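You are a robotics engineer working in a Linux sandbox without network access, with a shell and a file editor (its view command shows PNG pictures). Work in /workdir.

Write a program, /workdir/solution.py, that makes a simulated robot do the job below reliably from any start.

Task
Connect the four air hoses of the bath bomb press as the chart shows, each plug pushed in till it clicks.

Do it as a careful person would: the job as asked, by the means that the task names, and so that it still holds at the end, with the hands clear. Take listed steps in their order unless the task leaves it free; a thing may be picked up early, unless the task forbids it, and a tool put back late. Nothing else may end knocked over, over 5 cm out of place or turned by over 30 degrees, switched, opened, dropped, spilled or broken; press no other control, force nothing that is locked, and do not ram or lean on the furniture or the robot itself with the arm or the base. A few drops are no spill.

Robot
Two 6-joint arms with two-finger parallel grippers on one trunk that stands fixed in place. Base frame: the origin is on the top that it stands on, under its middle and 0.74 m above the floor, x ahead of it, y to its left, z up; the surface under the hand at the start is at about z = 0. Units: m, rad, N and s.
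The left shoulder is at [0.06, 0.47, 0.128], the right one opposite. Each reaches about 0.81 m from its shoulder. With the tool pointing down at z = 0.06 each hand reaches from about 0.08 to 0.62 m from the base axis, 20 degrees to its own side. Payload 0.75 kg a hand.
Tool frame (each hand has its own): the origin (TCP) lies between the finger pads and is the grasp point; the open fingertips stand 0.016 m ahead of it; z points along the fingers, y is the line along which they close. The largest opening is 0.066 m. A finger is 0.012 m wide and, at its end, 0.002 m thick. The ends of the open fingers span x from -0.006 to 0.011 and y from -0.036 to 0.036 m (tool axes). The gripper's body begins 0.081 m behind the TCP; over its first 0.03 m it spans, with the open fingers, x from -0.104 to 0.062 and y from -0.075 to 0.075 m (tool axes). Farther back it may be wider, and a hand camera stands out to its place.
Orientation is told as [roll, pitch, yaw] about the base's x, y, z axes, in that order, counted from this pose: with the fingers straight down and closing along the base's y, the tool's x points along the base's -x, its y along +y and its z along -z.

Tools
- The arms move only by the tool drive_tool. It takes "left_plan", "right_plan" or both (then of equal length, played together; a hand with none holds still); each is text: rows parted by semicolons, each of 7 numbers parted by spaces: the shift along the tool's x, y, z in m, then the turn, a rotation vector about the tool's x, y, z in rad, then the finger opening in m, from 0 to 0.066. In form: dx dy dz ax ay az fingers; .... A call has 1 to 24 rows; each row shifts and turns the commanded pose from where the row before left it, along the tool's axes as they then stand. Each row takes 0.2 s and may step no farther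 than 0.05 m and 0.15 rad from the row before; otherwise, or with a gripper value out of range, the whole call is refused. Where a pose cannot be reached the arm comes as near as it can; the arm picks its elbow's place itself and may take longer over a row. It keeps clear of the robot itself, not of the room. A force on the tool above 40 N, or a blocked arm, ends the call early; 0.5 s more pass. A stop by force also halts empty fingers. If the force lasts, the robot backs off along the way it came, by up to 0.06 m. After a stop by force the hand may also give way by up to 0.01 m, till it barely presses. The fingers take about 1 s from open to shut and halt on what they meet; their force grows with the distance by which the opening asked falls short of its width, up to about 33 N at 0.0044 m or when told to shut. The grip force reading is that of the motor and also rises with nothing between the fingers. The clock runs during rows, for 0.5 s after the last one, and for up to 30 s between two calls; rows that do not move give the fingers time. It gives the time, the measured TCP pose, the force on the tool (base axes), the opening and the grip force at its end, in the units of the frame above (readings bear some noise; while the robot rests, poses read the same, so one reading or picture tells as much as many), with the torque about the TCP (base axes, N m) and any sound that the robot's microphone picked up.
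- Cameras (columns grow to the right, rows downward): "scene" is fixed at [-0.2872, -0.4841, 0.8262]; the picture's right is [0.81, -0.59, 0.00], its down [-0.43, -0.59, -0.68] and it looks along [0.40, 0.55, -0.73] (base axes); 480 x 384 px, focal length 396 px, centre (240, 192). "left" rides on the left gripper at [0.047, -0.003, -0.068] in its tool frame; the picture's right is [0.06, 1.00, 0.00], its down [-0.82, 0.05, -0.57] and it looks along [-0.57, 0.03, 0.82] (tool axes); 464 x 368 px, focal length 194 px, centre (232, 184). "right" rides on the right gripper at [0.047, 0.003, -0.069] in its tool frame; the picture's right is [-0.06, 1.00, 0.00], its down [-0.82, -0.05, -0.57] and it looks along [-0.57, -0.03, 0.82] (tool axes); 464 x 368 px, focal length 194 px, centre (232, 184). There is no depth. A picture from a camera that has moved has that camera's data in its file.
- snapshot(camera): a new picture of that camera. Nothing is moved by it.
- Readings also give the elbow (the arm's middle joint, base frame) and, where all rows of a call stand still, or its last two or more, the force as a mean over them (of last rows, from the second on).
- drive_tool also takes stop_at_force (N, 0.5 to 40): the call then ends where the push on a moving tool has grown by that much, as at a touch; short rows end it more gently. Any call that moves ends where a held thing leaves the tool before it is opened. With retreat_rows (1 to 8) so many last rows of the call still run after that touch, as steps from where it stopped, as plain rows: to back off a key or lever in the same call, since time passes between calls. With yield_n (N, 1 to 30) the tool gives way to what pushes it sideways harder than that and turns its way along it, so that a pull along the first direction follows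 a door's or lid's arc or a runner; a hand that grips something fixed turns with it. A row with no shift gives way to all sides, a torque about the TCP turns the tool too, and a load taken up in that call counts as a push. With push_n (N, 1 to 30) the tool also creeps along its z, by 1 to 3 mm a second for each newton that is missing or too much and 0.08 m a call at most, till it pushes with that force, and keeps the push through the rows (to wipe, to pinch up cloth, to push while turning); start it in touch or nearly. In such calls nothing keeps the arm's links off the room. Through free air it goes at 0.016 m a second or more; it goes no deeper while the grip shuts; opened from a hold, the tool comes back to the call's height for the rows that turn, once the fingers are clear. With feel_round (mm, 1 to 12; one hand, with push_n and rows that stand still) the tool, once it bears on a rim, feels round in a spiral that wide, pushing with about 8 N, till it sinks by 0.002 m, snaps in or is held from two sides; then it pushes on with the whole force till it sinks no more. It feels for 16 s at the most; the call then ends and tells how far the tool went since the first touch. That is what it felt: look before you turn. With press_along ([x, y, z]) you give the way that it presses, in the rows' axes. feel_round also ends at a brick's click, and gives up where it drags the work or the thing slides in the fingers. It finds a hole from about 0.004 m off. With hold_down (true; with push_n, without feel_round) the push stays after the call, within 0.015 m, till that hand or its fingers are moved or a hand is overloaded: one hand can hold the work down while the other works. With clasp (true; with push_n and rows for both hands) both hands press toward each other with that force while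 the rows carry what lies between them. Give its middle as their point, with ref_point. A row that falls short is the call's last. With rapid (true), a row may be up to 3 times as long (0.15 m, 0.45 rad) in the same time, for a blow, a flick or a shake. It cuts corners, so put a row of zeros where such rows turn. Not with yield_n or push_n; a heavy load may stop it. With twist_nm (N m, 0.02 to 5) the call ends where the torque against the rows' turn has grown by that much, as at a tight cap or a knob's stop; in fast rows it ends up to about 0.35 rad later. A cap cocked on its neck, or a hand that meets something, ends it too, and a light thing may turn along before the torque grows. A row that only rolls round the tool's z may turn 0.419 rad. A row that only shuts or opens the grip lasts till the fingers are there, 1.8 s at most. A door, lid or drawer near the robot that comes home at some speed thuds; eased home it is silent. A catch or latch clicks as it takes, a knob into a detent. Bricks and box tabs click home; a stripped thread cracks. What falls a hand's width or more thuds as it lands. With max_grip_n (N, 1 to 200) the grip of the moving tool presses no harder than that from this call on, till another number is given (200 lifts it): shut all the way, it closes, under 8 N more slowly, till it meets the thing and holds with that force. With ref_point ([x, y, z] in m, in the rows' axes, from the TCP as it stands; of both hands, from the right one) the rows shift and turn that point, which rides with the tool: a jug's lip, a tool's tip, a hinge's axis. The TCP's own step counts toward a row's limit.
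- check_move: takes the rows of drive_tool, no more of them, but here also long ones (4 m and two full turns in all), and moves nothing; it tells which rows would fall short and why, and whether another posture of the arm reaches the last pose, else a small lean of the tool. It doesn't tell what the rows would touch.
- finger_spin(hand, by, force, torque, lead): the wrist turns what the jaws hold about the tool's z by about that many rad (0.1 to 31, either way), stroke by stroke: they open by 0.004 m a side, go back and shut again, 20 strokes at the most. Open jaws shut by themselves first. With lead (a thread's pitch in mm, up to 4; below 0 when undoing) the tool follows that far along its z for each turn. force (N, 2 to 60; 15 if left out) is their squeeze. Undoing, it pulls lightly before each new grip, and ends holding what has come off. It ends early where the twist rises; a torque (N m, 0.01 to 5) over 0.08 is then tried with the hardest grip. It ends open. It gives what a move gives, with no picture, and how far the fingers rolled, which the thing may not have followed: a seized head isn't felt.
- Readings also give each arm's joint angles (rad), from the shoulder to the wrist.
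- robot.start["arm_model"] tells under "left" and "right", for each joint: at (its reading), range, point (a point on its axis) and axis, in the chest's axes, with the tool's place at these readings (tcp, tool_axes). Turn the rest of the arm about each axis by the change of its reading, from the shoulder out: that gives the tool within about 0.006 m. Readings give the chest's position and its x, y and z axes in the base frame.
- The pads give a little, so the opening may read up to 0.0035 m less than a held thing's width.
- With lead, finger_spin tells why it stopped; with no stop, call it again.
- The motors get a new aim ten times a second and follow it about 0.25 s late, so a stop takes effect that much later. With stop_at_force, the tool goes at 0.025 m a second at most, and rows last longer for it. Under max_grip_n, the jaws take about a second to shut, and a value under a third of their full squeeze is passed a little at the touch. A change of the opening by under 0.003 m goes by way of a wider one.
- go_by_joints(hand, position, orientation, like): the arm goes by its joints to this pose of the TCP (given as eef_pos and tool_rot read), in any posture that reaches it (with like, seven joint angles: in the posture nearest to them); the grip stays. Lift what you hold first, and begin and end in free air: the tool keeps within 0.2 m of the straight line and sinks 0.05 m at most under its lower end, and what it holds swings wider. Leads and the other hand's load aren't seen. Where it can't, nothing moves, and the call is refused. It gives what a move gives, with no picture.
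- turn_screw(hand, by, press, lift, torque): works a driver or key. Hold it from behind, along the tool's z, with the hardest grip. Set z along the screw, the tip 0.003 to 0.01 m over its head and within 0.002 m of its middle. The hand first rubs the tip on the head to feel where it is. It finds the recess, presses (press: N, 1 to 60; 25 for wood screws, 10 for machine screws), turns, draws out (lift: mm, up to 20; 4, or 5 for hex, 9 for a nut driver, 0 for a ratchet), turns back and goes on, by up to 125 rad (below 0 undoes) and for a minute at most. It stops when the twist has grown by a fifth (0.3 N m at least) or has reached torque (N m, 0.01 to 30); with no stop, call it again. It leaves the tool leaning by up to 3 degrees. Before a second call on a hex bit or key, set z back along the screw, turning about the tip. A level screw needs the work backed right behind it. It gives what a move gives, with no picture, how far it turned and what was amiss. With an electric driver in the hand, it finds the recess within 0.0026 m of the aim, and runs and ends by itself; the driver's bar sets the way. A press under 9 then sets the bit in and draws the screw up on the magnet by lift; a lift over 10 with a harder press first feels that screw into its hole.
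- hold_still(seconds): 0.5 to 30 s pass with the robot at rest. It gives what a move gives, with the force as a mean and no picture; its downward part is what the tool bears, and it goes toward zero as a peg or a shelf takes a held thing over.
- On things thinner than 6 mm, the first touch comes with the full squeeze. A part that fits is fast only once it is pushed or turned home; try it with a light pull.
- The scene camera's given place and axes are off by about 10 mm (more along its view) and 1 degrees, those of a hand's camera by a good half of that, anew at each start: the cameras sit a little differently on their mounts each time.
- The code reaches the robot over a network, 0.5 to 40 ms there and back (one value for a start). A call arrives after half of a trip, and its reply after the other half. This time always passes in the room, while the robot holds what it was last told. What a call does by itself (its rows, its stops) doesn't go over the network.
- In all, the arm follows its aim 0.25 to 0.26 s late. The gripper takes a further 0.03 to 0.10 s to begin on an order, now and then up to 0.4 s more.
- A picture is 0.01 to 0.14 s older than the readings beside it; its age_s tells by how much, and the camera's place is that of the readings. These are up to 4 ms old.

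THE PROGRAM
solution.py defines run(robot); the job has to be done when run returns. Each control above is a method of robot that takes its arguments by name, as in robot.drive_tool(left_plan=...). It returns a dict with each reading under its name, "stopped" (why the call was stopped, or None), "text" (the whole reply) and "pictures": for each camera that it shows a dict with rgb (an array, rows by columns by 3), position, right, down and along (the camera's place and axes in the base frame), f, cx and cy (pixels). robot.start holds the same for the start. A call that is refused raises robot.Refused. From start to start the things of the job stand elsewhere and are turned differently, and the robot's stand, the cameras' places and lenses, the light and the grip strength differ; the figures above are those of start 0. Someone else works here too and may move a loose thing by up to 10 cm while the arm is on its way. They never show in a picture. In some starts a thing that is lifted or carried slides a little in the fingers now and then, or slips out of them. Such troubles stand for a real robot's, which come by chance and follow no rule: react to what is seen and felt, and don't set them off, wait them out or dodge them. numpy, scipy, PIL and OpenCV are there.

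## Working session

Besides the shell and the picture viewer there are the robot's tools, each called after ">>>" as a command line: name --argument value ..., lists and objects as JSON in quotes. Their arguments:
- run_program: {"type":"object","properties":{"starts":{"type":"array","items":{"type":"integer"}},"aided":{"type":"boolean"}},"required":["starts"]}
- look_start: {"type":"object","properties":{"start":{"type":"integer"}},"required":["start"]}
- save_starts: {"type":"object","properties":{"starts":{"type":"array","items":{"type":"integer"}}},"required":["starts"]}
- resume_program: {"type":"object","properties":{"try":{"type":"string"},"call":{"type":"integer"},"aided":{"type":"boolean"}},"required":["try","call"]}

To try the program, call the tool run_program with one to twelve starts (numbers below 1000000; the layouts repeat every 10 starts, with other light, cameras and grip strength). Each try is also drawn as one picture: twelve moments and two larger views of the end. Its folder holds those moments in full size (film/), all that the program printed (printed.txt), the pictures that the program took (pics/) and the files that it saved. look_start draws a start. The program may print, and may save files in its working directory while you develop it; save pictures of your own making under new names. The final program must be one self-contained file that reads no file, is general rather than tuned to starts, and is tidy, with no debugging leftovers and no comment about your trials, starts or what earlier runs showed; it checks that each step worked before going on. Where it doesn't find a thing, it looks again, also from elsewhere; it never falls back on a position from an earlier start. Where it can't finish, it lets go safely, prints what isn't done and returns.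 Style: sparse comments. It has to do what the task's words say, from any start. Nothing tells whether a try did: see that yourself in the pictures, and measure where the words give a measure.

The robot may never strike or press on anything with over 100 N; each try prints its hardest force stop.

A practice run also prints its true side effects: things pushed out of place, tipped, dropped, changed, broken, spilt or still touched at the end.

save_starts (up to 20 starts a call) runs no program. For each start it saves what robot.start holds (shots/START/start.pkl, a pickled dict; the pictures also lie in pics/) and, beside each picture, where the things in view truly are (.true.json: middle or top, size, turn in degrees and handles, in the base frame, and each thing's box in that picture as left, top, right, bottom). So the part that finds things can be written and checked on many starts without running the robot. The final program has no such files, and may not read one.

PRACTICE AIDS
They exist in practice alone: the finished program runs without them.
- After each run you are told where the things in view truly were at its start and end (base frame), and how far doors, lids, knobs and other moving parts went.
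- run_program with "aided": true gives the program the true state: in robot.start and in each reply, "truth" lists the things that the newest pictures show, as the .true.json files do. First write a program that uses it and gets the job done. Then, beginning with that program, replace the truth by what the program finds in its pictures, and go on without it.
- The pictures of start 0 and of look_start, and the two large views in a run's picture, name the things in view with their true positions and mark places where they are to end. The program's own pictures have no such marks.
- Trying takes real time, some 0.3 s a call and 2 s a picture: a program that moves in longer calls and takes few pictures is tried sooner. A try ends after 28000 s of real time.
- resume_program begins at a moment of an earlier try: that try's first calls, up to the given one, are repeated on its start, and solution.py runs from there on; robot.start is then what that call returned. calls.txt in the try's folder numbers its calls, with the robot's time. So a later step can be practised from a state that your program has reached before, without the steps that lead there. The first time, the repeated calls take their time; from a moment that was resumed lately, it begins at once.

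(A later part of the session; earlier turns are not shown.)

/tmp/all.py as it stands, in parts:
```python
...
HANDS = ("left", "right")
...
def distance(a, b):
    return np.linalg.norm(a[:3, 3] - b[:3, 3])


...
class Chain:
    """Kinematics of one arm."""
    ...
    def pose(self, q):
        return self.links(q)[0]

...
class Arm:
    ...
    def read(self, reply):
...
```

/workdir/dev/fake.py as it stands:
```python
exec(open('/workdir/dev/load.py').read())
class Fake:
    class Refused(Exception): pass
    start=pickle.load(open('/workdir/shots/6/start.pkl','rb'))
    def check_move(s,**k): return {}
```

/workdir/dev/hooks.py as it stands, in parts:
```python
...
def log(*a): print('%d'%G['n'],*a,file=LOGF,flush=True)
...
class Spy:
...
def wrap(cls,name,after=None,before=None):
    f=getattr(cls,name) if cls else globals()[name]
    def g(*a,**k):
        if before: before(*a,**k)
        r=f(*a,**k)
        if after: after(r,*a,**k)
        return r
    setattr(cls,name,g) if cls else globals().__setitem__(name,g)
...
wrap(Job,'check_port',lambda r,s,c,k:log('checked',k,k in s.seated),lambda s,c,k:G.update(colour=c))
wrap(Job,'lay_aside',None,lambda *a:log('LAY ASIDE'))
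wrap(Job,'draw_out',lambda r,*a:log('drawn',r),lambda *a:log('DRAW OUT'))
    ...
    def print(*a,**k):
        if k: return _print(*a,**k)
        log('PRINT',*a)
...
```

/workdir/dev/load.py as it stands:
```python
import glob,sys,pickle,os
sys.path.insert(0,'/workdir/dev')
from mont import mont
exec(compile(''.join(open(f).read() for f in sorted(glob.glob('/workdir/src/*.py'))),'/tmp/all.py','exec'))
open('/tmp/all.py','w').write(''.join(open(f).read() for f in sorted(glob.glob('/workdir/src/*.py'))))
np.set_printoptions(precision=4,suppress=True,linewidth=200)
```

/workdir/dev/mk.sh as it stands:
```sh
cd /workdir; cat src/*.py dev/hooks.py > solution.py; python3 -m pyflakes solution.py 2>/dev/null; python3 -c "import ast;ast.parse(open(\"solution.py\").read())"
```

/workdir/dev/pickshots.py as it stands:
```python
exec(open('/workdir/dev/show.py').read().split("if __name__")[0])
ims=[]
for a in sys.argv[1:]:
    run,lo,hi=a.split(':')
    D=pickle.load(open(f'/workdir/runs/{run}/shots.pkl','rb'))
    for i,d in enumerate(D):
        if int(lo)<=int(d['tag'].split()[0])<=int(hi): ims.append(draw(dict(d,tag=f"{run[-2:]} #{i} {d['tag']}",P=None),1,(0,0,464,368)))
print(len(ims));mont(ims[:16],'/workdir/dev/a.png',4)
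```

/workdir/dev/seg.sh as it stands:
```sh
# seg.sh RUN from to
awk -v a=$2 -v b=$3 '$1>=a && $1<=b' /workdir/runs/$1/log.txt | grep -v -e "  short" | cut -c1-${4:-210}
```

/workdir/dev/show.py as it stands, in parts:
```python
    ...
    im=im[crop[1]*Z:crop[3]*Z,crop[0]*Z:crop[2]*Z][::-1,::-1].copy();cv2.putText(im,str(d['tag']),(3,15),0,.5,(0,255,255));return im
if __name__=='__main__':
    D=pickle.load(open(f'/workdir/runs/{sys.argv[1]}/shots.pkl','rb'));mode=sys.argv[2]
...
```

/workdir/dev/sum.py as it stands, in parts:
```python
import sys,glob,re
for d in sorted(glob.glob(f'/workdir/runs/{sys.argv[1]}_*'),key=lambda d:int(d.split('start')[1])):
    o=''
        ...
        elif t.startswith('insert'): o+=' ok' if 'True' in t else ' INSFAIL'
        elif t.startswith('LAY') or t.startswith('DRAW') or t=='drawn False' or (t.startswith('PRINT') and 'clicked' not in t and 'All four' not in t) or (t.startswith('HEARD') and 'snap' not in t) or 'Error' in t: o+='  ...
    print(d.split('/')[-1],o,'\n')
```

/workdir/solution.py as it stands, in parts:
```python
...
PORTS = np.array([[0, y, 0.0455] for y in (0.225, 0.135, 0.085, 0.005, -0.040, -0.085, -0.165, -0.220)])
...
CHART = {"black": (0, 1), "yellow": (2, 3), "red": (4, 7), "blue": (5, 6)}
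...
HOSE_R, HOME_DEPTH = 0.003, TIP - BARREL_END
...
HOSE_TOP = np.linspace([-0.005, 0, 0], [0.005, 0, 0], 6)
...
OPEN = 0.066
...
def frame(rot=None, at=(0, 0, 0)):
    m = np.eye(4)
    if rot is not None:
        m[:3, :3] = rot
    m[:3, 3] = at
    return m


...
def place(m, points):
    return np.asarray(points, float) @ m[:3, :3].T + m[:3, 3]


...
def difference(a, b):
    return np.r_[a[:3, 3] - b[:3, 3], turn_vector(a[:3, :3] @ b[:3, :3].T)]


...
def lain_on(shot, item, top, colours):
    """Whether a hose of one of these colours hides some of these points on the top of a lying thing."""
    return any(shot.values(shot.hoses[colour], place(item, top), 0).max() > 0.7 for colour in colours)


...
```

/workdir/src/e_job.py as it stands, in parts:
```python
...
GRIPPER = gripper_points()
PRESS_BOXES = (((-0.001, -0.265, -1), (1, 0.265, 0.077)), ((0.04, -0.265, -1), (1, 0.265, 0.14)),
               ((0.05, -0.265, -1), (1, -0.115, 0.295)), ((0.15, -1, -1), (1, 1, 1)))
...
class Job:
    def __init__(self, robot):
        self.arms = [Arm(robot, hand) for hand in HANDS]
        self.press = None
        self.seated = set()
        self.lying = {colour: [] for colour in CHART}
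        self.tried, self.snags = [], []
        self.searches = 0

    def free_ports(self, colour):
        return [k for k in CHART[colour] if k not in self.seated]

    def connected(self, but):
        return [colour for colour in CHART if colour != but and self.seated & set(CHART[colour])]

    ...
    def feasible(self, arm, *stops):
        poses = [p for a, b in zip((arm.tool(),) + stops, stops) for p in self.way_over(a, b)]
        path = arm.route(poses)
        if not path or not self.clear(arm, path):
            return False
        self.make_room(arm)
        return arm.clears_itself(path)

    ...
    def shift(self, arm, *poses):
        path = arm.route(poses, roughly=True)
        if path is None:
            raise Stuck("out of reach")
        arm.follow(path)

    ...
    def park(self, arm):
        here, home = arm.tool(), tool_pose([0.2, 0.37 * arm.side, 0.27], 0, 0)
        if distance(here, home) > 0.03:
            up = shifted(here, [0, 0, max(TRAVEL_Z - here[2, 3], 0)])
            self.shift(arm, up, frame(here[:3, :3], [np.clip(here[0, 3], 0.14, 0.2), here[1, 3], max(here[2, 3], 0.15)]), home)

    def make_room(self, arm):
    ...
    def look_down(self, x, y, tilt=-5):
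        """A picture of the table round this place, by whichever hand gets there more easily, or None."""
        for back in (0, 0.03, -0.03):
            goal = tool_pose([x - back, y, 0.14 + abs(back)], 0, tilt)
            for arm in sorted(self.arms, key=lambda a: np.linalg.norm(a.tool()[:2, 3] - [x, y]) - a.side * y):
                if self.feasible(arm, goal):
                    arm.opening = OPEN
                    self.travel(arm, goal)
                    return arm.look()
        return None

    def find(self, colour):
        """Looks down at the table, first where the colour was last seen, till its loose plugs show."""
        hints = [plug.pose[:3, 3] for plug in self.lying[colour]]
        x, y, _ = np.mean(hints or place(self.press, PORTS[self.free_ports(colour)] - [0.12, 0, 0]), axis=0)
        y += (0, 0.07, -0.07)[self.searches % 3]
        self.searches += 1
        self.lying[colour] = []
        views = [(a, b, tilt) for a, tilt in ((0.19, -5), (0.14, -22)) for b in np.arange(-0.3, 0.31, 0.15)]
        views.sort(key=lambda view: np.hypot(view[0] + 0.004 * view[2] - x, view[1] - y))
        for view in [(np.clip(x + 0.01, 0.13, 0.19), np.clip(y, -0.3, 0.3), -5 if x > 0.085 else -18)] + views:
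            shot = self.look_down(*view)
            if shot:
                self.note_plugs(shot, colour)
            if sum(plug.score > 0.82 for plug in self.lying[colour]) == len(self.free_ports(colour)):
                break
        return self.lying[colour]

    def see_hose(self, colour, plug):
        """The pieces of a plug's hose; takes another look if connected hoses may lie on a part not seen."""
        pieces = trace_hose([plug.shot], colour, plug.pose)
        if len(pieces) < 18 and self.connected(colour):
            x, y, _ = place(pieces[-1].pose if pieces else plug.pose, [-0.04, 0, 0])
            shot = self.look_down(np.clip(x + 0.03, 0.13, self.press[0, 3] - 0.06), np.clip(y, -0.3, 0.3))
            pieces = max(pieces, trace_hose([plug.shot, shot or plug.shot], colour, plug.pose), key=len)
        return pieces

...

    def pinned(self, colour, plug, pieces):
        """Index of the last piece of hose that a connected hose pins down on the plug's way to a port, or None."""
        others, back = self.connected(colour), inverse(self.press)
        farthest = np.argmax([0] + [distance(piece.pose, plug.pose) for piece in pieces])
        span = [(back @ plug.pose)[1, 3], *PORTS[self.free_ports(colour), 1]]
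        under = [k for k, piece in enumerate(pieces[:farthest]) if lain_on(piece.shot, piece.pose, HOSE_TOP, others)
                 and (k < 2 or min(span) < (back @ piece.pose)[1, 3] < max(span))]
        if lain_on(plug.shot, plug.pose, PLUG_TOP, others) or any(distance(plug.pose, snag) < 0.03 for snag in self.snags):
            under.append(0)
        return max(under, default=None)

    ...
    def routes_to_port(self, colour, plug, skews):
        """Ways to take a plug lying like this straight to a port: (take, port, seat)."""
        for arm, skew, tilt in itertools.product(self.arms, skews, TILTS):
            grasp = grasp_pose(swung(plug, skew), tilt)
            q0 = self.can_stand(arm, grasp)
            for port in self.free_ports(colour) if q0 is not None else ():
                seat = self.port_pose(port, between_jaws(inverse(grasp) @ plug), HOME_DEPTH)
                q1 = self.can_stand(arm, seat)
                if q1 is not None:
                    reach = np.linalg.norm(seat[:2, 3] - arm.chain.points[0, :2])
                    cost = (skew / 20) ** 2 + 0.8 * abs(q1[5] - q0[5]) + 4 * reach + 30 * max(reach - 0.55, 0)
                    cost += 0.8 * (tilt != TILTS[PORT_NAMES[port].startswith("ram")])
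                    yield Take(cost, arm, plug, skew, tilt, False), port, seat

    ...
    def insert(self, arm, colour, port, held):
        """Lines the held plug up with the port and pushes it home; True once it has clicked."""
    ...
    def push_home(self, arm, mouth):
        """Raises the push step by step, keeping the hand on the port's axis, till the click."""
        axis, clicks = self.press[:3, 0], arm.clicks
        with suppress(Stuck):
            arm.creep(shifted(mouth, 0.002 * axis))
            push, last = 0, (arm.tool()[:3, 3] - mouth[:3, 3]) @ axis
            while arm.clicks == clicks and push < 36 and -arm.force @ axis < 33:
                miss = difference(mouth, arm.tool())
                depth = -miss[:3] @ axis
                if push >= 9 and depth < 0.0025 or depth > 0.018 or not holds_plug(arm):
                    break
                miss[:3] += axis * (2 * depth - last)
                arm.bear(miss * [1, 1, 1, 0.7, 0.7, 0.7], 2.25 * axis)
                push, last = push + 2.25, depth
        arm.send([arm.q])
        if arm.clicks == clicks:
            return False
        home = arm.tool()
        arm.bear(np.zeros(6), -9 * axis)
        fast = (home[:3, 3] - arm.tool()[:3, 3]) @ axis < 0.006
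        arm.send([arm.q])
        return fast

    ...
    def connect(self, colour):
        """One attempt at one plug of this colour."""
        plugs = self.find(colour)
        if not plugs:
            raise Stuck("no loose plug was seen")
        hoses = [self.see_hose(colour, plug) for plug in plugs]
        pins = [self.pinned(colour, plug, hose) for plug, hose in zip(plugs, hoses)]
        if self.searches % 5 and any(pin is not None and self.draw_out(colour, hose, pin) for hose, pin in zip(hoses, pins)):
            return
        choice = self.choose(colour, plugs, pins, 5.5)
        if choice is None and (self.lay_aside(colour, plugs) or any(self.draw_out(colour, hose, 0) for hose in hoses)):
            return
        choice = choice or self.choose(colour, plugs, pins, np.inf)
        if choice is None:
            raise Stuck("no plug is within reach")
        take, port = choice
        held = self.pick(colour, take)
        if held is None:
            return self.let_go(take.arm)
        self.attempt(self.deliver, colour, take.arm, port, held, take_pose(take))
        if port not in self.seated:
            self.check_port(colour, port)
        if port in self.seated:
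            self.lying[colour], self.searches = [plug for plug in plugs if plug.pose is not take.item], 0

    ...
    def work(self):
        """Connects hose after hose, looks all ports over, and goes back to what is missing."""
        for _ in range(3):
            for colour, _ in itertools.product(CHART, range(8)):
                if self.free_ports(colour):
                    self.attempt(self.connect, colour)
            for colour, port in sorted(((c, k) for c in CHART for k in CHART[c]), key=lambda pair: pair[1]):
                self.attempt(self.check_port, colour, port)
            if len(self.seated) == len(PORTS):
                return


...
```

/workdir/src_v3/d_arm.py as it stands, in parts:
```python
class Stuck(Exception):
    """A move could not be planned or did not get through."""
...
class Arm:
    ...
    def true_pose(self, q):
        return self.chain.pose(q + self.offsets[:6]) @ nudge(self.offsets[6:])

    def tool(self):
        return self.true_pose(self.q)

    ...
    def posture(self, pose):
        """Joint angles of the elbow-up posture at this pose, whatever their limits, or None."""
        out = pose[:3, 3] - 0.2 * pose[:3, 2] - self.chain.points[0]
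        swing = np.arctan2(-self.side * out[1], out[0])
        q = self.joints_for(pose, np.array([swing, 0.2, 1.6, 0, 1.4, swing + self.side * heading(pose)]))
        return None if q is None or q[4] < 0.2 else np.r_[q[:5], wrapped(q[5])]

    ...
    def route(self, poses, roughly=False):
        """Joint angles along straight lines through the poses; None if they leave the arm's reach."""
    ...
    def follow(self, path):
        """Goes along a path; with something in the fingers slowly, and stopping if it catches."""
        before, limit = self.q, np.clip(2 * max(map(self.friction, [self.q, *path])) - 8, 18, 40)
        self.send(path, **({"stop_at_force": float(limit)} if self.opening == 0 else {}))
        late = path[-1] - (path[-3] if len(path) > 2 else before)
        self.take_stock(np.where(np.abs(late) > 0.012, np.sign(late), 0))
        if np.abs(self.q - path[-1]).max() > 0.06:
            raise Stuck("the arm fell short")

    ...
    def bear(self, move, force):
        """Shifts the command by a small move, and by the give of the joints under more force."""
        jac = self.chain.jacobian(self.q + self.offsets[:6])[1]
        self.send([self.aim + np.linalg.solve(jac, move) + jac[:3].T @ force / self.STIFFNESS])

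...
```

```bash
cd /workdir; bash dev/seg.sh 022_start32 160 172 170; echo; bash dev/seg.sh 022_start37 216 284 170; echo; bash dev/seg.sh 022_start39 250 310 120
```

```text
160     bear [ 7.6  0.5 -0.   0.2 -0.1  0. ] [-10.2  -7.8   2.1]
161     bear [8.5 0.7 0.1 0.2 0.1 0.2] [-12.5  -6.9   2.5]
162     bear [9.1 0.8 0.3 0.3 0.3 0.1] [-16.2 -16.   -2.2]
163 HEARD snap
163     bear [12.8  0.7  0.3  0.3  0.3  0.1] [-16.   -4.9   1.8]
165     bear [12.9  0.7 -0.1 -0.1  0.4 -0.2] [ 6.9 -3.2  2.7]
166   pushed True
166 insert True
166 PRINT yellow plug clicked into regulator OUT
168 PRINT yellow stuck: the arm fell short
171 find #34 red ['1.00(73.5 -48.0 7.4 y68 p0.0)', '1.00(111.0 -61.5 7.4 y68 p0.0)'] []

216 find #43 red ['1.00(73.5 87.0 7.4 y90 p0.0)'] []
216   pinned None 18 (73.5 87.0 7.4 y90 p0.0)
224 choose ('right', '(73.5 87.0 7.4 y90 p0.0)', -20, 4)
224 take right (73.5 87.0 7.4 y90 p0.0) -20 25 plug 5.2
227   fit #44 (75.0 90.4 6.3 y89 p1.2) 0.98 []
227   room 0.00 [0. 0.] 34.5
229     creep [ 1.4 -0.4 -1.3 -0.3 -0.1  0.2] [ 0.5 -6.6 -1.7]
230   fit #45 (74.9 90.3 6.6 y89 p1.4) 0.97 []
233     creep [ 2.8 -0.2 -0.7 -0.1 -0.1 -0.4] [ 1.6  6.7 -0.6]
234   fit #46 (74.8 89.9 7.3 y89 p1.1) 0.98 []
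236     creep [ 2.9 -0.1  6.5 -0.2 -0.2 -0.2] [1.6 5.9 1.1]
236 pick None 0.0347 [1.6 5.9 1.1]
238 PRINT red stuck: the arm fell short
250 find #50 red ['1.00(73.5 88.5 7.4 y90 p0.0)'] []
250   pinned None 23 (73.5 88.5 7.4 y90 p0.0)
265 choose ('right', '(73.5 88.5 7.4 y90 p0.0)', -20, 4)
265 take right (73.5 88.5 7.4 y90 p0.0) -20 25 plug 5.2
268   fit #51 (74.9 90.2 6.3 y89 p1.6) 0.98 []
268   room 0.00 [0. 0.] 34.5
270     creep [ 2.8 -2.2 -2.6 -1.  -0.3  0.1] [ 1.  -8.1  2.5]
271   fit #52 (74.8 89.8 6.8 y89 p1.1) 0.98 []
274     creep [ 3.2 -0.9 -1.6 -0.2 -0.1 -0.4] [ 2.6 -1.1  3.1]
275   fit #53 (74.8 89.8 7.1 y89 p0.9) 0.96 []
277     creep [ 3.3 -0.8  2.4 -0.1 -0.1 -0.3] [ 2.5 -0.3  2.1]
277 pick None 0.0347 [ 2.5 -0.3  2.1]
282 find #54 red ['1.00(73.5 88.5 7.4 y90 p0.0)'] []
282   pinned None 18 (73.5 88.5 7.4 y90 p0.0)

250     creep [-1.   0.4 -0.2 -0.1  0.1  0.1] [0.  1.2 4.2]
251 pick (x4.1 y-0.0 z12.7 tilt24.5 yaw0.0) 0.0137 [-0.1  0.4  4.9]
252     guarded 26 338.9 [[0.0, 1.5, 3.3]]
253     creep [ 0.6  0.1 -1.2 -0.   0.  -0.2] [ -3.3 -12.2  -0.6]
254   fit #53 (x3.4 y-0.2 z13.8 tilt20.9 yaw-0.2) from (x4.1 y-0.0 z12.7 tilt24.5 yaw0.0) (240.9 33.2 41.5 y-2 p3.6) 0.9
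254   port [ 0.6 -0.1  0.1]
254   held (x3.4 y-0.2 z13.8 tilt20.9 yaw-0.2) 
255     creep [-0.8  0.6  0.3 -0.   0.2 -0.1] [-2.2 -5.7  0.7]
260     creep [-0.2 -1.  -3.2 -0.5  0.1 -0. ] [-1.  -3.5 -4.1]
260   at mouth [-3.2 -0.9 -3.2 -0.5  0.1 -0. ]
261     creep [-1.2  1.1  0.1  0.1  0.3 -0.1] [-0.5 -3.9 -3.8]
262     bear [ 1.   1.5  0.3  0.3  0.3 -0. ] [-1.6  5.6 -1.1]
263     bear [ 4.5  0.2 -0.5  0.2 -0.2 -0.2] [-1.5 14.  -1.1]
264     bear [ 7.   0.1 -0.4  0.4 -0.2 -0.1] [-4.2  8.5 -4.9]
265     bear [ 7.5 -0.   0.1  0.2  0.3  0.4] [-10.3  -6.4  -9.7]
266     bear [ 8.  -0.1  0.2  0.2  0.3  0.4] [-9.6  7.  -5.4]
267     bear [8.4 0.1 0.2 0.3 0.3 0.3] [-11.1   6.7  -6.2]
268     bear [ 8.8 -0.   0.8  0.3  0.3  0.2] [-16.1  -5.   -9.2]
269     bear [ 9.2  0.2  0.9  0.4  0.2 -0.2] [-14.8   9.6  -5.6]
270 STOPPED stopped in row 2 (right hand): the arm was blocked; the commanded pose is now the measured one
271   pushed False
273     creep [-14.8   1.9  -1.7  -0.8   0.6   0.9] [ 3.  10.6 -1.2]
275     creep [-1.2  0.2 -2.1 -0.1  0.2  0. ] [ 2.5 13.5 -2.3]
277     creep [-0.5  0.4  2.3  0.1 -0.1 -0.2] [ -1.8 -12.4  -1.5]
278   fit #54 (x3.2 y-0.3 z14.7 tilt22.0 yaw0.2) from (x3.4 y-0.2 z13.8 tilt20.9 yaw-0.2) (239.2 33.6 45.0 y-2 p-1.1) 1.
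278   port [ 0.7 -0.4 -0.3]
278   held (x3.2 y-0.3 z14.7 tilt22.0 yaw0.2) 
279     creep [-0.6  0.8  0.3  0.2  0.2  0.1] [-2.9 -7.7  0.2]
280     creep [ 0.5  0.1  0.3 -0.2  0.1 -0.2] [ -3.4 -13.5  -1.7]
280   at mouth [-2.5  0.2  0.3 -0.2  0.1 -0.2]
281     creep [-1.3  1.1  0.5  0.3 -0.1 -0.1] [-2.4 -6.3  0.2]
282     bear [ 0.8  1.4  0.5  0.2 -0.1  0.1] [-3.9 -3.1  1.5]
283     bear [ 5.4 -0.1 -1.5  0.3  0.   0.1] [-2.8  6.9  1.4]
284     bear [ 7.3 -0.2 -1.4  0.4  0.   0.3] [-7.3 -1.1 -0.4]
285     bear [ 7.7 -0.1 -1.3  0.  -0.   0.4] [-11.4  -6.3  -6.5]
286     bear [ 8.1  0.3 -1.5 -0.2  0.1  0.2] [-13.9  -8.3  -7.8]
287     bear [ 8.7  0.4 -1.3 -0.1  0.2  0. ] [-12.3   4.7  -6.3]
288     bear [ 9.2  0.6 -1.2 -0.1  0.2 -0. ] [-14.2   8.8  -5.5]
289 STOPPED stopped in row 2 (right hand): the arm was blocked; the commanded pose is now the measured one
290   pushed False
292     creep [-13.3   2.7  -2.6  -0.3   0.5   0.9] [ 2.  12.7 -1.7]
293     creep [-3.9 -0.4 -3.9 -0.6  0.2  0.2] [ 3.2 13.  -2.2]
294     creep [-0.5  0.1  0.7 -0.1  0.  -0. ] [-1.4 -6.7 -0.8]
295   fit #55 (x3.1 y-0.4 z14.9 tilt22.3 yaw0.1) from (x3.2 y-0.3 z14.7 tilt22.0 yaw0.2) (239.0 33.4 44.0 y-2 p-0.2) 0.9
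295   port [ 0.7 -0.  -0.3]
295   held (x3.1 y-0.4 z14.9 tilt22.3 yaw0.1) 
296     creep [ 1.   2.2  4.5  0.7  0.  -0. ] [-1.1 -4.7  0.2]
298     creep [-0.5  0.2  0.4  0.2 -0.   0.3] [0.2 3.2 2.7]
298   at mouth [-3.5  0.3  0.4  0.2 -0.   0.3]
299     creep [-0.5 -1.3  1.1 -0.3 -0.  -0.2] [ -2.7 -13.   -0.7]
300     bear [ 3.6 -0.6  1.2  0.1 -0.1 -0.1] [-3.8 -7.5  1.4]
301     bear [ 7.1 -0.5  0.9  0.1 -0.1 -0.2] [ -7.8 -11.7   1.1]
302     bear [ 8.2 -0.3  1.2  0.   0.2  0.1] [-12.3 -14.3   1.7]
303     bear [ 9.1 -0.   1.2  0.1  0.1 -0. ] [-12.8  -5.8   6.1]
304     bear [10.   0.1  1.1  0.1 -0.   0.1] [-16.6 -14.3   5.5]
305 HEARD snap
305     bear [13.9 -0.1  0.8  0.3 -0.1 -0.1] [-17.7  -7.6   5.4]
307     bear [14.  -1.4  0.5  0.3 -0.1 -0.1] [9.2 3.  1.9]
308   pushed True
308 insert True
308 PRINT red plug clicked into valve A
```

```bash
cd /workdir; grep -l "was blocked" runs/*/log.txt; cat > dev/push.py <<'E'
import pickle,numpy as np,glob,sys
exec(open('/workdir/dev/fake.py').read())
np.set_printoptions(precision=3,suppress=True,linewidth=200)
st=pickle.load(open('/workdir/shots/0/start.pkl','rb'))
C={h:Chain(st,h) for h in HANDS}
rows=[]
for d in sorted(sum((glob.glob(f'/workdir/runs/{r}_*') for r in sys.argv[1:]),[])):
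    D=pickle.load(open(d+'/data.pkl','rb'))
    for i,x in enumerate(D):
        if x[1]=='push_home' and D[i-1][1]=='bear' and D[i-2][1]=='bear':
            n=0
            while D[i-1-n][1]=='bear': n+=1
            h,_,aim,q,f=D[i-1]; ok=D[i+1][1]=='bear'
            a,b=C[h].pose(aim),C[h].pose(q)
            rows.append((np.abs(aim-q).max(),d[-12:],h,n,ok,aim-q,distance(a,b),abs(b[1,3]-C[h].points[0,1]),f[0]))
rows.sort(key=lambda r:-r[0])
for r in rows[:14]+[r for r in rows[14:] if not r[4]]: print(r[1],r[2][0],'n%d'%r[3],r[4],r[5],'d%.3f lever%.2f f%.0f'%r[6:])
print(len(rows),np.bincount([r[3] for r in rows if r[4]]))
E
python3 dev/push.py 019 020 021 022
```

```text
runs/018_start4/log.txt
runs/022_start30/log.txt
runs/022_start39/log.txt
/022_start39 r n8 False [-0.125 -0.009 -0.017 -0.07   0.015  0.008] d0.081 lever0.49 f-15
/022_start30 l n11 False [-0.124 -0.002 -0.016 -0.095 -0.005 -0.005] d0.066 lever0.37 f-27
/019_start20 r n7 True [-0.121  0.002 -0.007 -0.047 -0.012 -0.005] d0.080 lever0.57 f-18
/022_start37 r n8 True [-0.119  0.002 -0.005 -0.062  0.012  0.005] d0.076 lever0.48 f-15
/019_start26 r n8 True [-0.117 -0.01  -0.004 -0.063 -0.007  0.005] d0.074 lever0.48 f-19
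/022_start39 r n7 False [-0.117 -0.008 -0.005 -0.053  0.014  0.003] d0.073 lever0.50 f-14
s/020_start9 r n7 True [-0.11  -0.003 -0.004 -0.055  0.008 -0.   ] d0.069 lever0.50 f-13
/022_start31 r n8 True [-0.11  -0.001 -0.016 -0.062  0.02   0.009] d0.067 lever0.45 f-18
/019_start27 r n7 True [-0.11  -0.01  -0.004 -0.058  0.013  0.002] d0.075 lever0.52 f-11
/022_start38 r n7 True [-0.106  0.019 -0.006 -0.042  0.013  0.006] d0.063 lever0.48 f-16
/019_start27 r n7 True [-0.105  0.008 -0.014 -0.045  0.008  0.004] d0.065 lever0.48 f-19
/021_start18 r n8 True [-0.105 -0.011 -0.017 -0.057  0.012  0.009] d0.061 lever0.43 f-19
s/020_start8 r n7 True [-0.103 -0.007 -0.005 -0.059 -0.002  0.006] d0.064 lever0.48 f-15
/022_start32 r n6 True [-0.102  0.003  0.001 -0.053  0.004  0.007] d0.071 lever0.56 f-16
/021_start10 l n12 False [-0.092 -0.005 -0.016 -0.057  0.019  0.009] d0.036 lever0.23 f-22
/019_start20 r n4 False [-0.071 -0.013 -0.01  -0.036  0.    -0.003] d0.050 lever0.57 f-10
/022_start35 r n4 False [-0.07  -0.003 -0.001 -0.031  0.012  0.002] d0.045 lever0.52 f-9
253 [ 0  0  0  0  0 33 93 72 34 10  5]
```

```bash
cd /workdir; python3 dev/pickshots.py 022_start35:258:472; bash dev/seg.sh 022_start35 260 470 150 | grep -v creep; bash dev/seg.sh 022_start30 236 268 150 | grep -v creep
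```

```text
55
260 find #47 blue ['1.00(94.5 -276.0 7.4 y-112 p0.0)', '1.00(132.0 -274.5 7.4 y-105 p0.0)'] []
263   pinned 4 19 (94.5 -276.0 7.4 y-112 p0.0)
263   pinned 9 15 (132.0 -274.5 7.4 y-105 p0.0)
263 DRAW OUT
269 take right (137.1 -112.6 3.0 y-144 p0.0) 0 0 hose 0.0
272   hose #49 0.94 (137.6 -113.2 3.0 y-148 p0.0)
274   hose #50 0.93 (137.6 -113.2 3.0 y-148 p0.0)
275   room 0.00 [0. 0.] 20.0
279     bear [-136.6  -40.3  -41.9   29.6    9.  -147.3] [-1.8  1.1 14.1]
280 pick (x3.7 y-1.0 z13.5 tilt-0.1 yaw-0.2) 0.002 [-2.1 -2.3 15.5]
281     guarded 29 370.6 [[-0.4, 1.6, 3.0]]
282 set down (182.7 35.9 16.6 y-144 p0.0) 0.0017
284 drawn True
321 find #61 blue ['0.90(139.5 -124.5 7.4 y-105 p0.0)', '0.76(163.5 -103.5 7.4 y-112 p0.0)'] []
324   pinned 0 20 (139.5 -124.5 7.4 y-105 p0.0)
324   pinned 0 17 (163.5 -103.5 7.4 y-112 p0.0)
324 DRAW OUT
326 take left (204.7 73.0 3.0 y-149 p0.0) 0 0 hose 0.1
329   hose #63 0.00 (204.7 73.0 3.0 y-149 p0.0)
329 pick None 0.0296 [ 0.4 -1.6  2.8]
330 drawn True
366 find #74 blue ['0.88(139.5 -124.5 7.4 y-105 p0.0)', '0.79(163.5 -103.5 7.4 y-112 p0.0)'] []
369   pinned 0 21 (139.5 -124.5 7.4 y-105 p0.0)
369   pinned 0 17 (163.5 -103.5 7.4 y-112 p0.0)
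369 DRAW OUT
371 take left (183.2 52.2 3.0 y-129 p0.0) 0 0 hose 0.0
373   hose #76 0.48 (191.9 45.2 3.0 y-149 p0.0)
373 pick None 0.0296 [ 0.4 -0.6  3.4]
374 drawn True
409 find #87 blue ['0.89(139.5 -124.5 7.4 y-105 p0.0)', '0.80(163.5 -103.5 7.4 y-112 p0.0)'] []
412   pinned 0 21 (139.5 -124.5 7.4 y-105 p0.0)
412   pinned 0 18 (163.5 -103.5 7.4 y-112 p0.0)
412 DRAW OUT
414 take left (172.3 35.4 3.0 y-117 p0.0) 0 0 hose 0.0
416   hose #89 0.94 (174.9 34.1 3.0 y-133 p0.0)
419   hose #90 0.92 (173.8 35.1 3.0 y-137 p0.0)
421   room 0.00 [0. 0.] 20.0
428     bear [ -99.9  106.7  -40.1   27.3   10.5 -136.4] [ 1.9 -1.5 15.4]
429 pick (x4.5 y-1.5 z15.3 tilt0.2 yaw0.2) 0.0021 [-1.4  6.1 18.7]
430     guarded 20 525.3 [[0.9, -2.0, 2.9]]
431 set down (193.3 144.8 16.6 y-117 p0.0) 0.0018
433 drawn True
469 find #101 blue ['1.00(133.5 -10.5 7.4 y-112 p0.0)', '0.81(172.5 1.5 7.4 y-98 p0.0)'] []
236     bear [ 2.7  0.2 -0.3 -0.2 -0.   0.1] [-5.6  7.3 -2.6]
237     bear [ 4.2  0.4 -0.3 -0.  -0.   0. ] [-8.7  7.8 -3.3]
238     bear [ 6.6  0.4 -0.1  0.1  0.2 -0.1] [-8.6  5.3 -4.2]
239     bear [ 7.9  0.1 -0.1  0.3  0.5 -0.2] [-12.6   6.1  -4.3]
240     bear [ 8.7 -0.1 -0.2  0.2  0.3  0.2] [-11.4   3.   -1.8]
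241     bear [11.3  0.2 -0.3 -0.1  0.3  0.7] [-15.    0.8  -1.1]
242     bear [11.3  0.2 -0.3 -0.2  0.2  0.7] [-19.7  -1.2   1.6]
243     bear [11.3  0.2 -0.3 -0.1  0.2  0.3] [-23.4  -0.5   1.6]
244     bear [11.3  0.2 -0.3 -0.   0.3  0.4] [-23.1  -3.2   1.5]
245     bear [11.3  0.2 -0.3 -0.1  0.3  0.3] [-25.3  -4.   -1.7]
246     bear [11.3  0.2 -0.3 -0.1  0.1  0.3] [-27.4  -3.8   0.4]
247 STOPPED stopped in row 2 (left hand): the arm was blocked (hand on something outside); the commanded pose is now the measured one
248   pushed False
253   fit #40 (x10.5 y0.1 z10.1 tilt27.0 yaw0.5) from (x10.3 y-0.1 z10.9 tilt25.7 yaw1.5) (217.1 93.1 44.2 y-0 p-1.3) 0.98 []
253   port [ 1.2  0.3 -0.6]
253 PRINT yellow plug for regulator OUT: the plug sits badly in the fingers
256     guarded 18 270.2 [[0.0, -1.3, 2.2]]
257 set down (190.1 103.5 20.8 y38 p25.0) 0.0136
262 checked 2 False
```

View /workdir/dev/a.png

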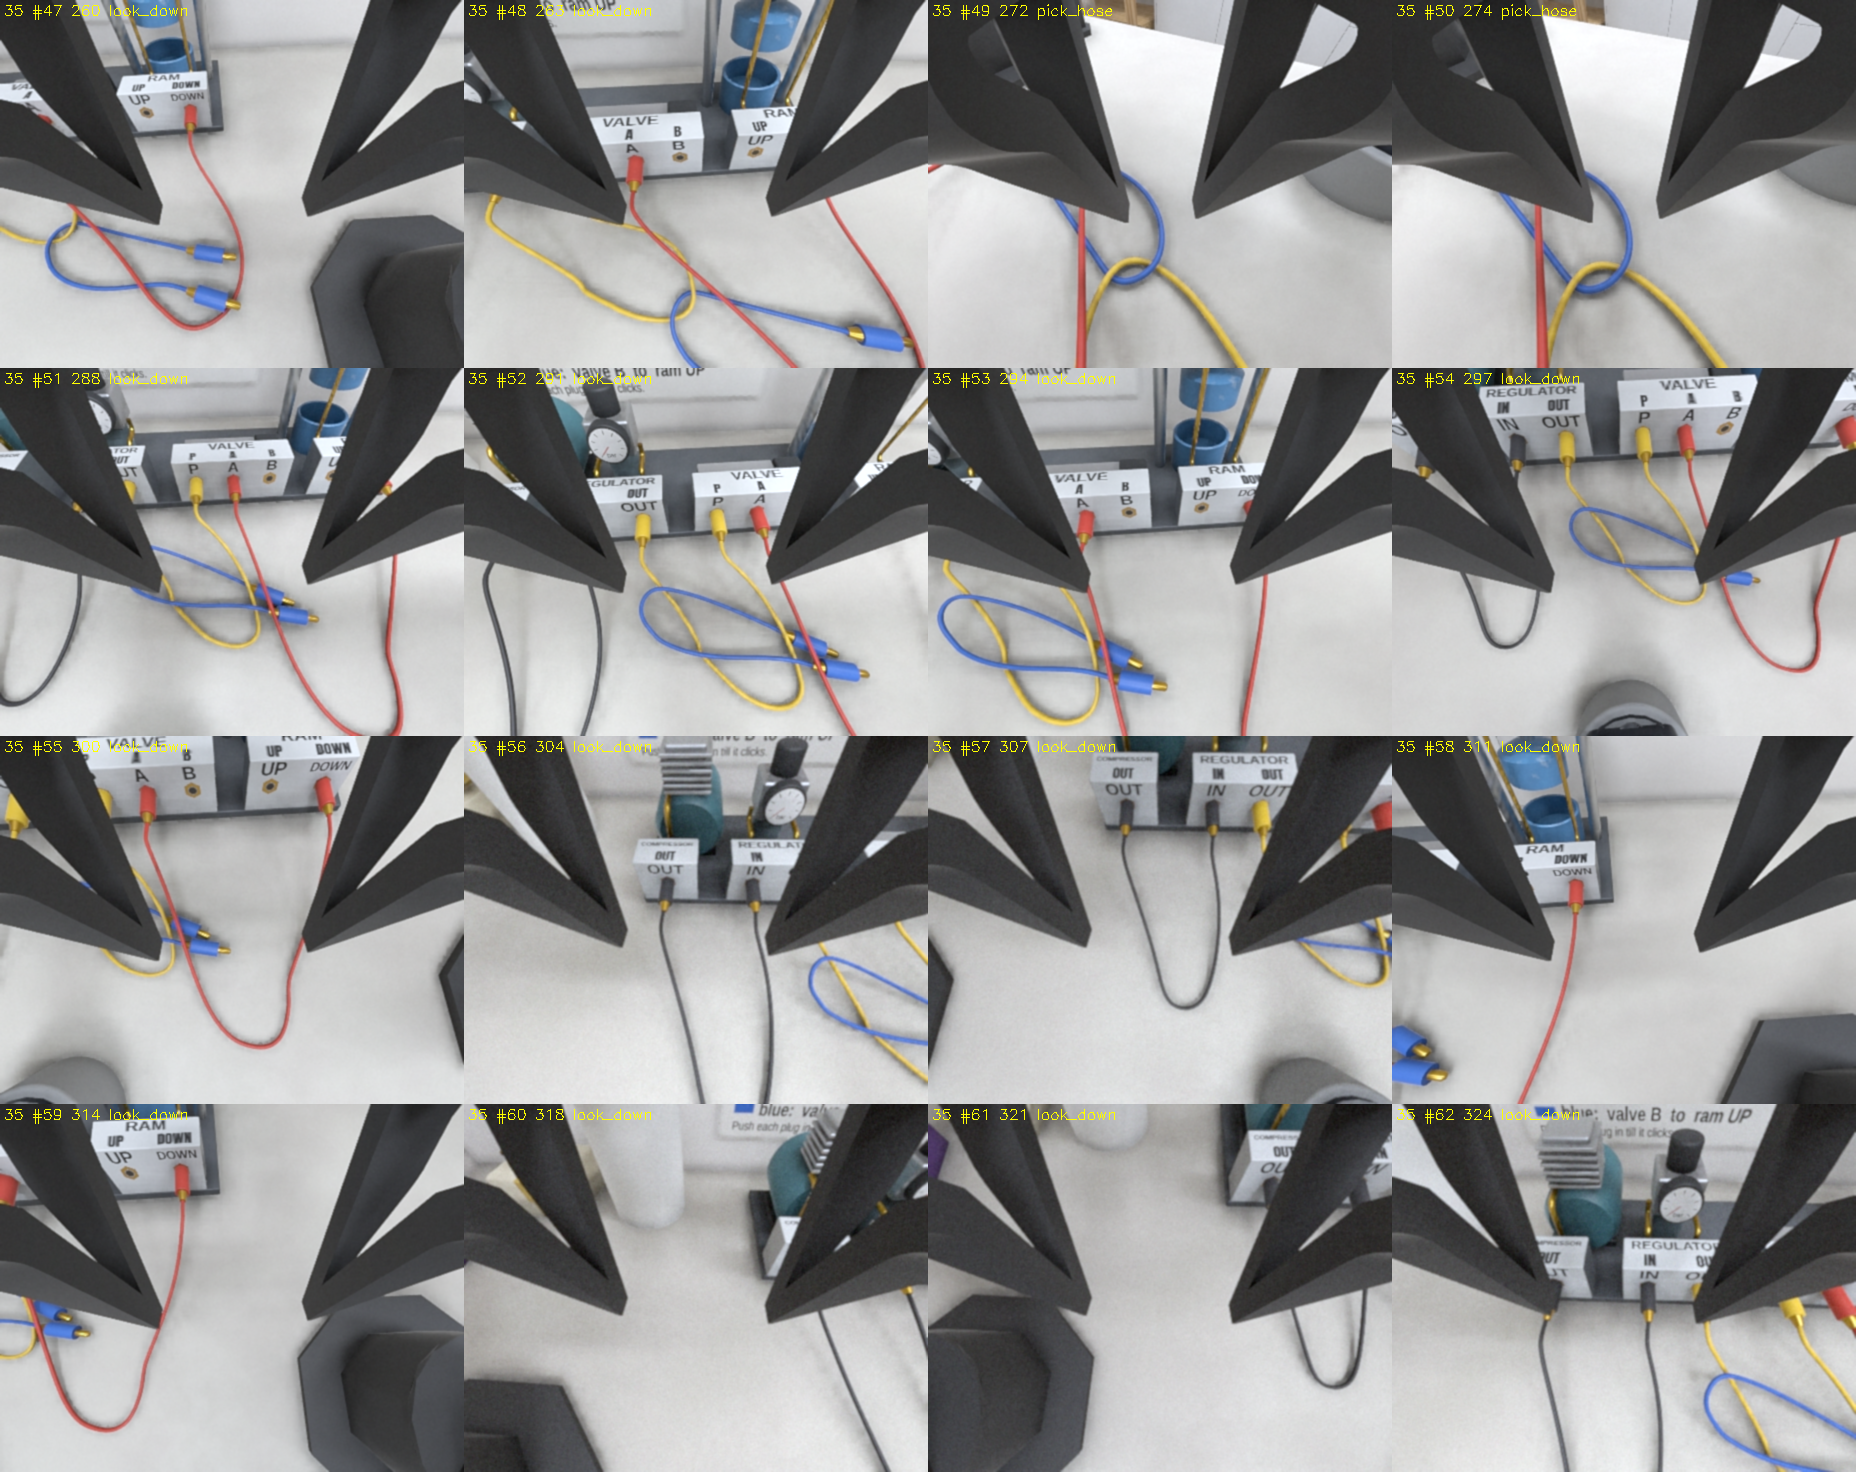

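```bash
cd /workdir; python3 - <<'E'
p='src/e_job.py'; s=open(p).read()
def rep(a,b,n=1):
    global s
    assert s.count(a)==n,(a,s.count(a)); s=s.replace(a,b)
rep("(((-0.001, -0.265, -1)","(((-0.0025, -0.265, -1)")
rep("""        self.tried, self.snags = [], []
""","""        self.agenda, self.put_off = [], set()
        self.tried, self.snags = [], []
""")
rep("""            self.shift(arm, up, frame(here[:3, :3], [np.clip(here[0, 3], 0.14, 0.2), here[1, 3], max(here[2, 3], 0.15)]), home)
""","""            via = frame(here[:3, :3], [np.clip(here[0, 3], 0.14, 0.2), here[1, 3], max(here[2, 3], 0.15)])
            via[1, 3] += 0.03 * arm.side * (arm.side * here[1, 3] < 0)
            arm.follow(arm.route([up, via, home], roughly=True) or [arm.posture(home)])
""")
rep("""                if self.feasible(arm, goal):
                    arm.opening = OPEN""","""                if arm.side * y > -0.04 and self.feasible(arm, goal):
                    arm.opening = OPEN""")
rep("""        for view in [(np.clip(x + 0.01, 0.13, 0.19), np.clip(y, -0.3, 0.3), -5 if x > 0.085 else -18)] + views:
""","""        views.insert(0, (np.clip(x + 0.01, 0.13, 0.19), np.clip(y, -0.3, 0.3), -5 if x > 0.085 else -18))
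        for count, view in enumerate(views):
""")
rep("""            if sum(plug.score > 0.82 for plug in self.lying[colour]) == len(self.free_ports(colour)):
""","""            sure = [plug for plug in self.lying[colour] if plug.score > (0.82 if count < 3 else 0.7)]
            if len(sure) == len(self.free_ports(colour)):
""")
rep('''"""The pieces of a plug's hose; takes another look if connected hoses may lie on a part not seen."""''','''"""The pieces of a plug's hose; takes another look if much of it does not show."""''')
rep("if len(pieces) < 18 and self.connected(colour):","if len(pieces) < 18:")
rep("""    def pinned(self""",'''    def hose_above(self, colour, plugs, pieces):
        """A loose hose that lies on this one and across its plugs' way, so that the two would twine, or None."""
        mouths = place(self.press, PORTS[self.free_ports(colour)] * [1, 1, 0] + [-0.04, 0, HOSE_R])
        ways = np.vstack([np.linspace(plug.pose[:3, 3], mouth, 80) for plug in plugs for mouth in mouths])
        for other in reversed(CHART):
            if (other not in (colour, *self.put_off, *self.connected(colour))
                    and any(lain_on(piece.shot, piece.pose, HOSE_TOP, [other]) for piece in pieces)
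                    and any(lain_on(shot, np.eye(4), ways, [other]) for shot in {piece.shot for piece in pieces})):
                return other
        return None

    def pinned(self''')
rep("""                    reach = np.linalg.norm(seat[:2, 3] - arm.chain.points[0, :2])
                    cost = (skew / 20) ** 2 + 0.8 * abs(q1[5] - q0[5]) + 4 * reach + 30 * max(reach - 0.55, 0)
""","""                    out = seat[:2, 3] - arm.chain.points[0, :2]
                    reach, lever = np.linalg.norm(out), abs(out[1])
                    cost = (skew / 20) ** 2 + 0.8 * abs(q1[5] - q0[5]) + 4 * reach + 30 * max(lever - 0.46, 0)
""")
rep("""                arm.bear(miss * [1, 1, 1, 0.7, 0.7, 0.7], 2.25 * axis)
                push, last = push + 2.25, depth
""","""                # The arm halts as blocked once a joint gives way much more, so the last step is a larger one.
                more = 2.25 if np.abs(arm.aim - arm.q).max() < 0.108 else 5.5
                arm.bear(miss * [1, 1, 1, 0.7, 0.7, 0.7], more * axis)
                push, last = push + more, depth
""")
rep("""        if not plugs:
            raise Stuck("no loose plug was seen")
        hoses = [self.see_hose(colour, plug) for plug in plugs]
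""","""        if not plugs:
            self.agenda = [other for other in self.agenda if other != colour]
            raise Stuck("no loose plug was seen")
        hoses = [self.see_hose(colour, plug) for plug in plugs]
        above = self.hose_above(colour, plugs, sum(hoses, []))
        if above and len(plugs) == 2 and colour not in self.put_off:
            self.put_off.add(colour)
            return self.agenda.sort(key=lambda other: other != above)
""")
rep("""            for colour, _ in itertools.product(CHART, range(8)):
                if self.free_ports(colour):
""","""            self.agenda = [colour for colour in CHART for _ in range(8)]
            while self.agenda:
                colour = self.agenda.pop(0)
                if self.free_ports(colour):
""")
open(p,'w').write(s)
p='src/d_arm.py'; s=open(p).read()
rep("""        if np.abs(self.q - path[-1]).max() > 0.06:
""","""        if np.linalg.norm(difference(self.tool(), self.true_pose(path[-1])) * [1, 1, 1, 0.2, 0.2, 0.2]) > 0.028:
""")
open(p,'w').write(s)
p='dev/hooks.py'; s=open(p).read()
rep("wrap(Job,'lay_aside'","wrap(Job,'hose_above',lambda r,*a:r and log('ABOVE',r))\nwrap(Job,'lay_aside'")
open(p,'w').write(s)
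p='dev/sum.py'; s=open(p).read()
rep("t.startswith('LAY') or","t.startswith('LAY') or t.startswith('ABOVE') or")
open(p,'w').write(s)
E
cat > dev/ends.py <<'E'
# montage of the final check pictures: one row per run
exec(open('/workdir/dev/show.py').read().split("if __name__")[0])
import glob
ims=[]
for d in sorted(glob.glob(f'/workdir/runs/{sys.argv[1]}_*'),key=lambda d:int(d.split('start')[1])):
    im=cv2.imread(sorted(glob.glob(d+'/film/*.png'))[-1])
    im=cv2.resize(im,(480,384)) if im.shape[1]!=480 else im
    cv2.putText(im,d.split('/')[-1],(4,16),0,.55,(0,255,255),2);ims.append(im)
n=4;ims+=[ims[0]*0]*(-len(ims)%n)
cv2.imwrite('/workdir/dev/a.png',np.vstack([np.hstack(ims[k:k+n]) for k in range(0,len(ims),n)]))
E
bash dev/mk.sh; python3 -c "import ast;ast.parse(open('solution.py').read())"; python3 dev/ends.py 022
```

```text
(no output)
```

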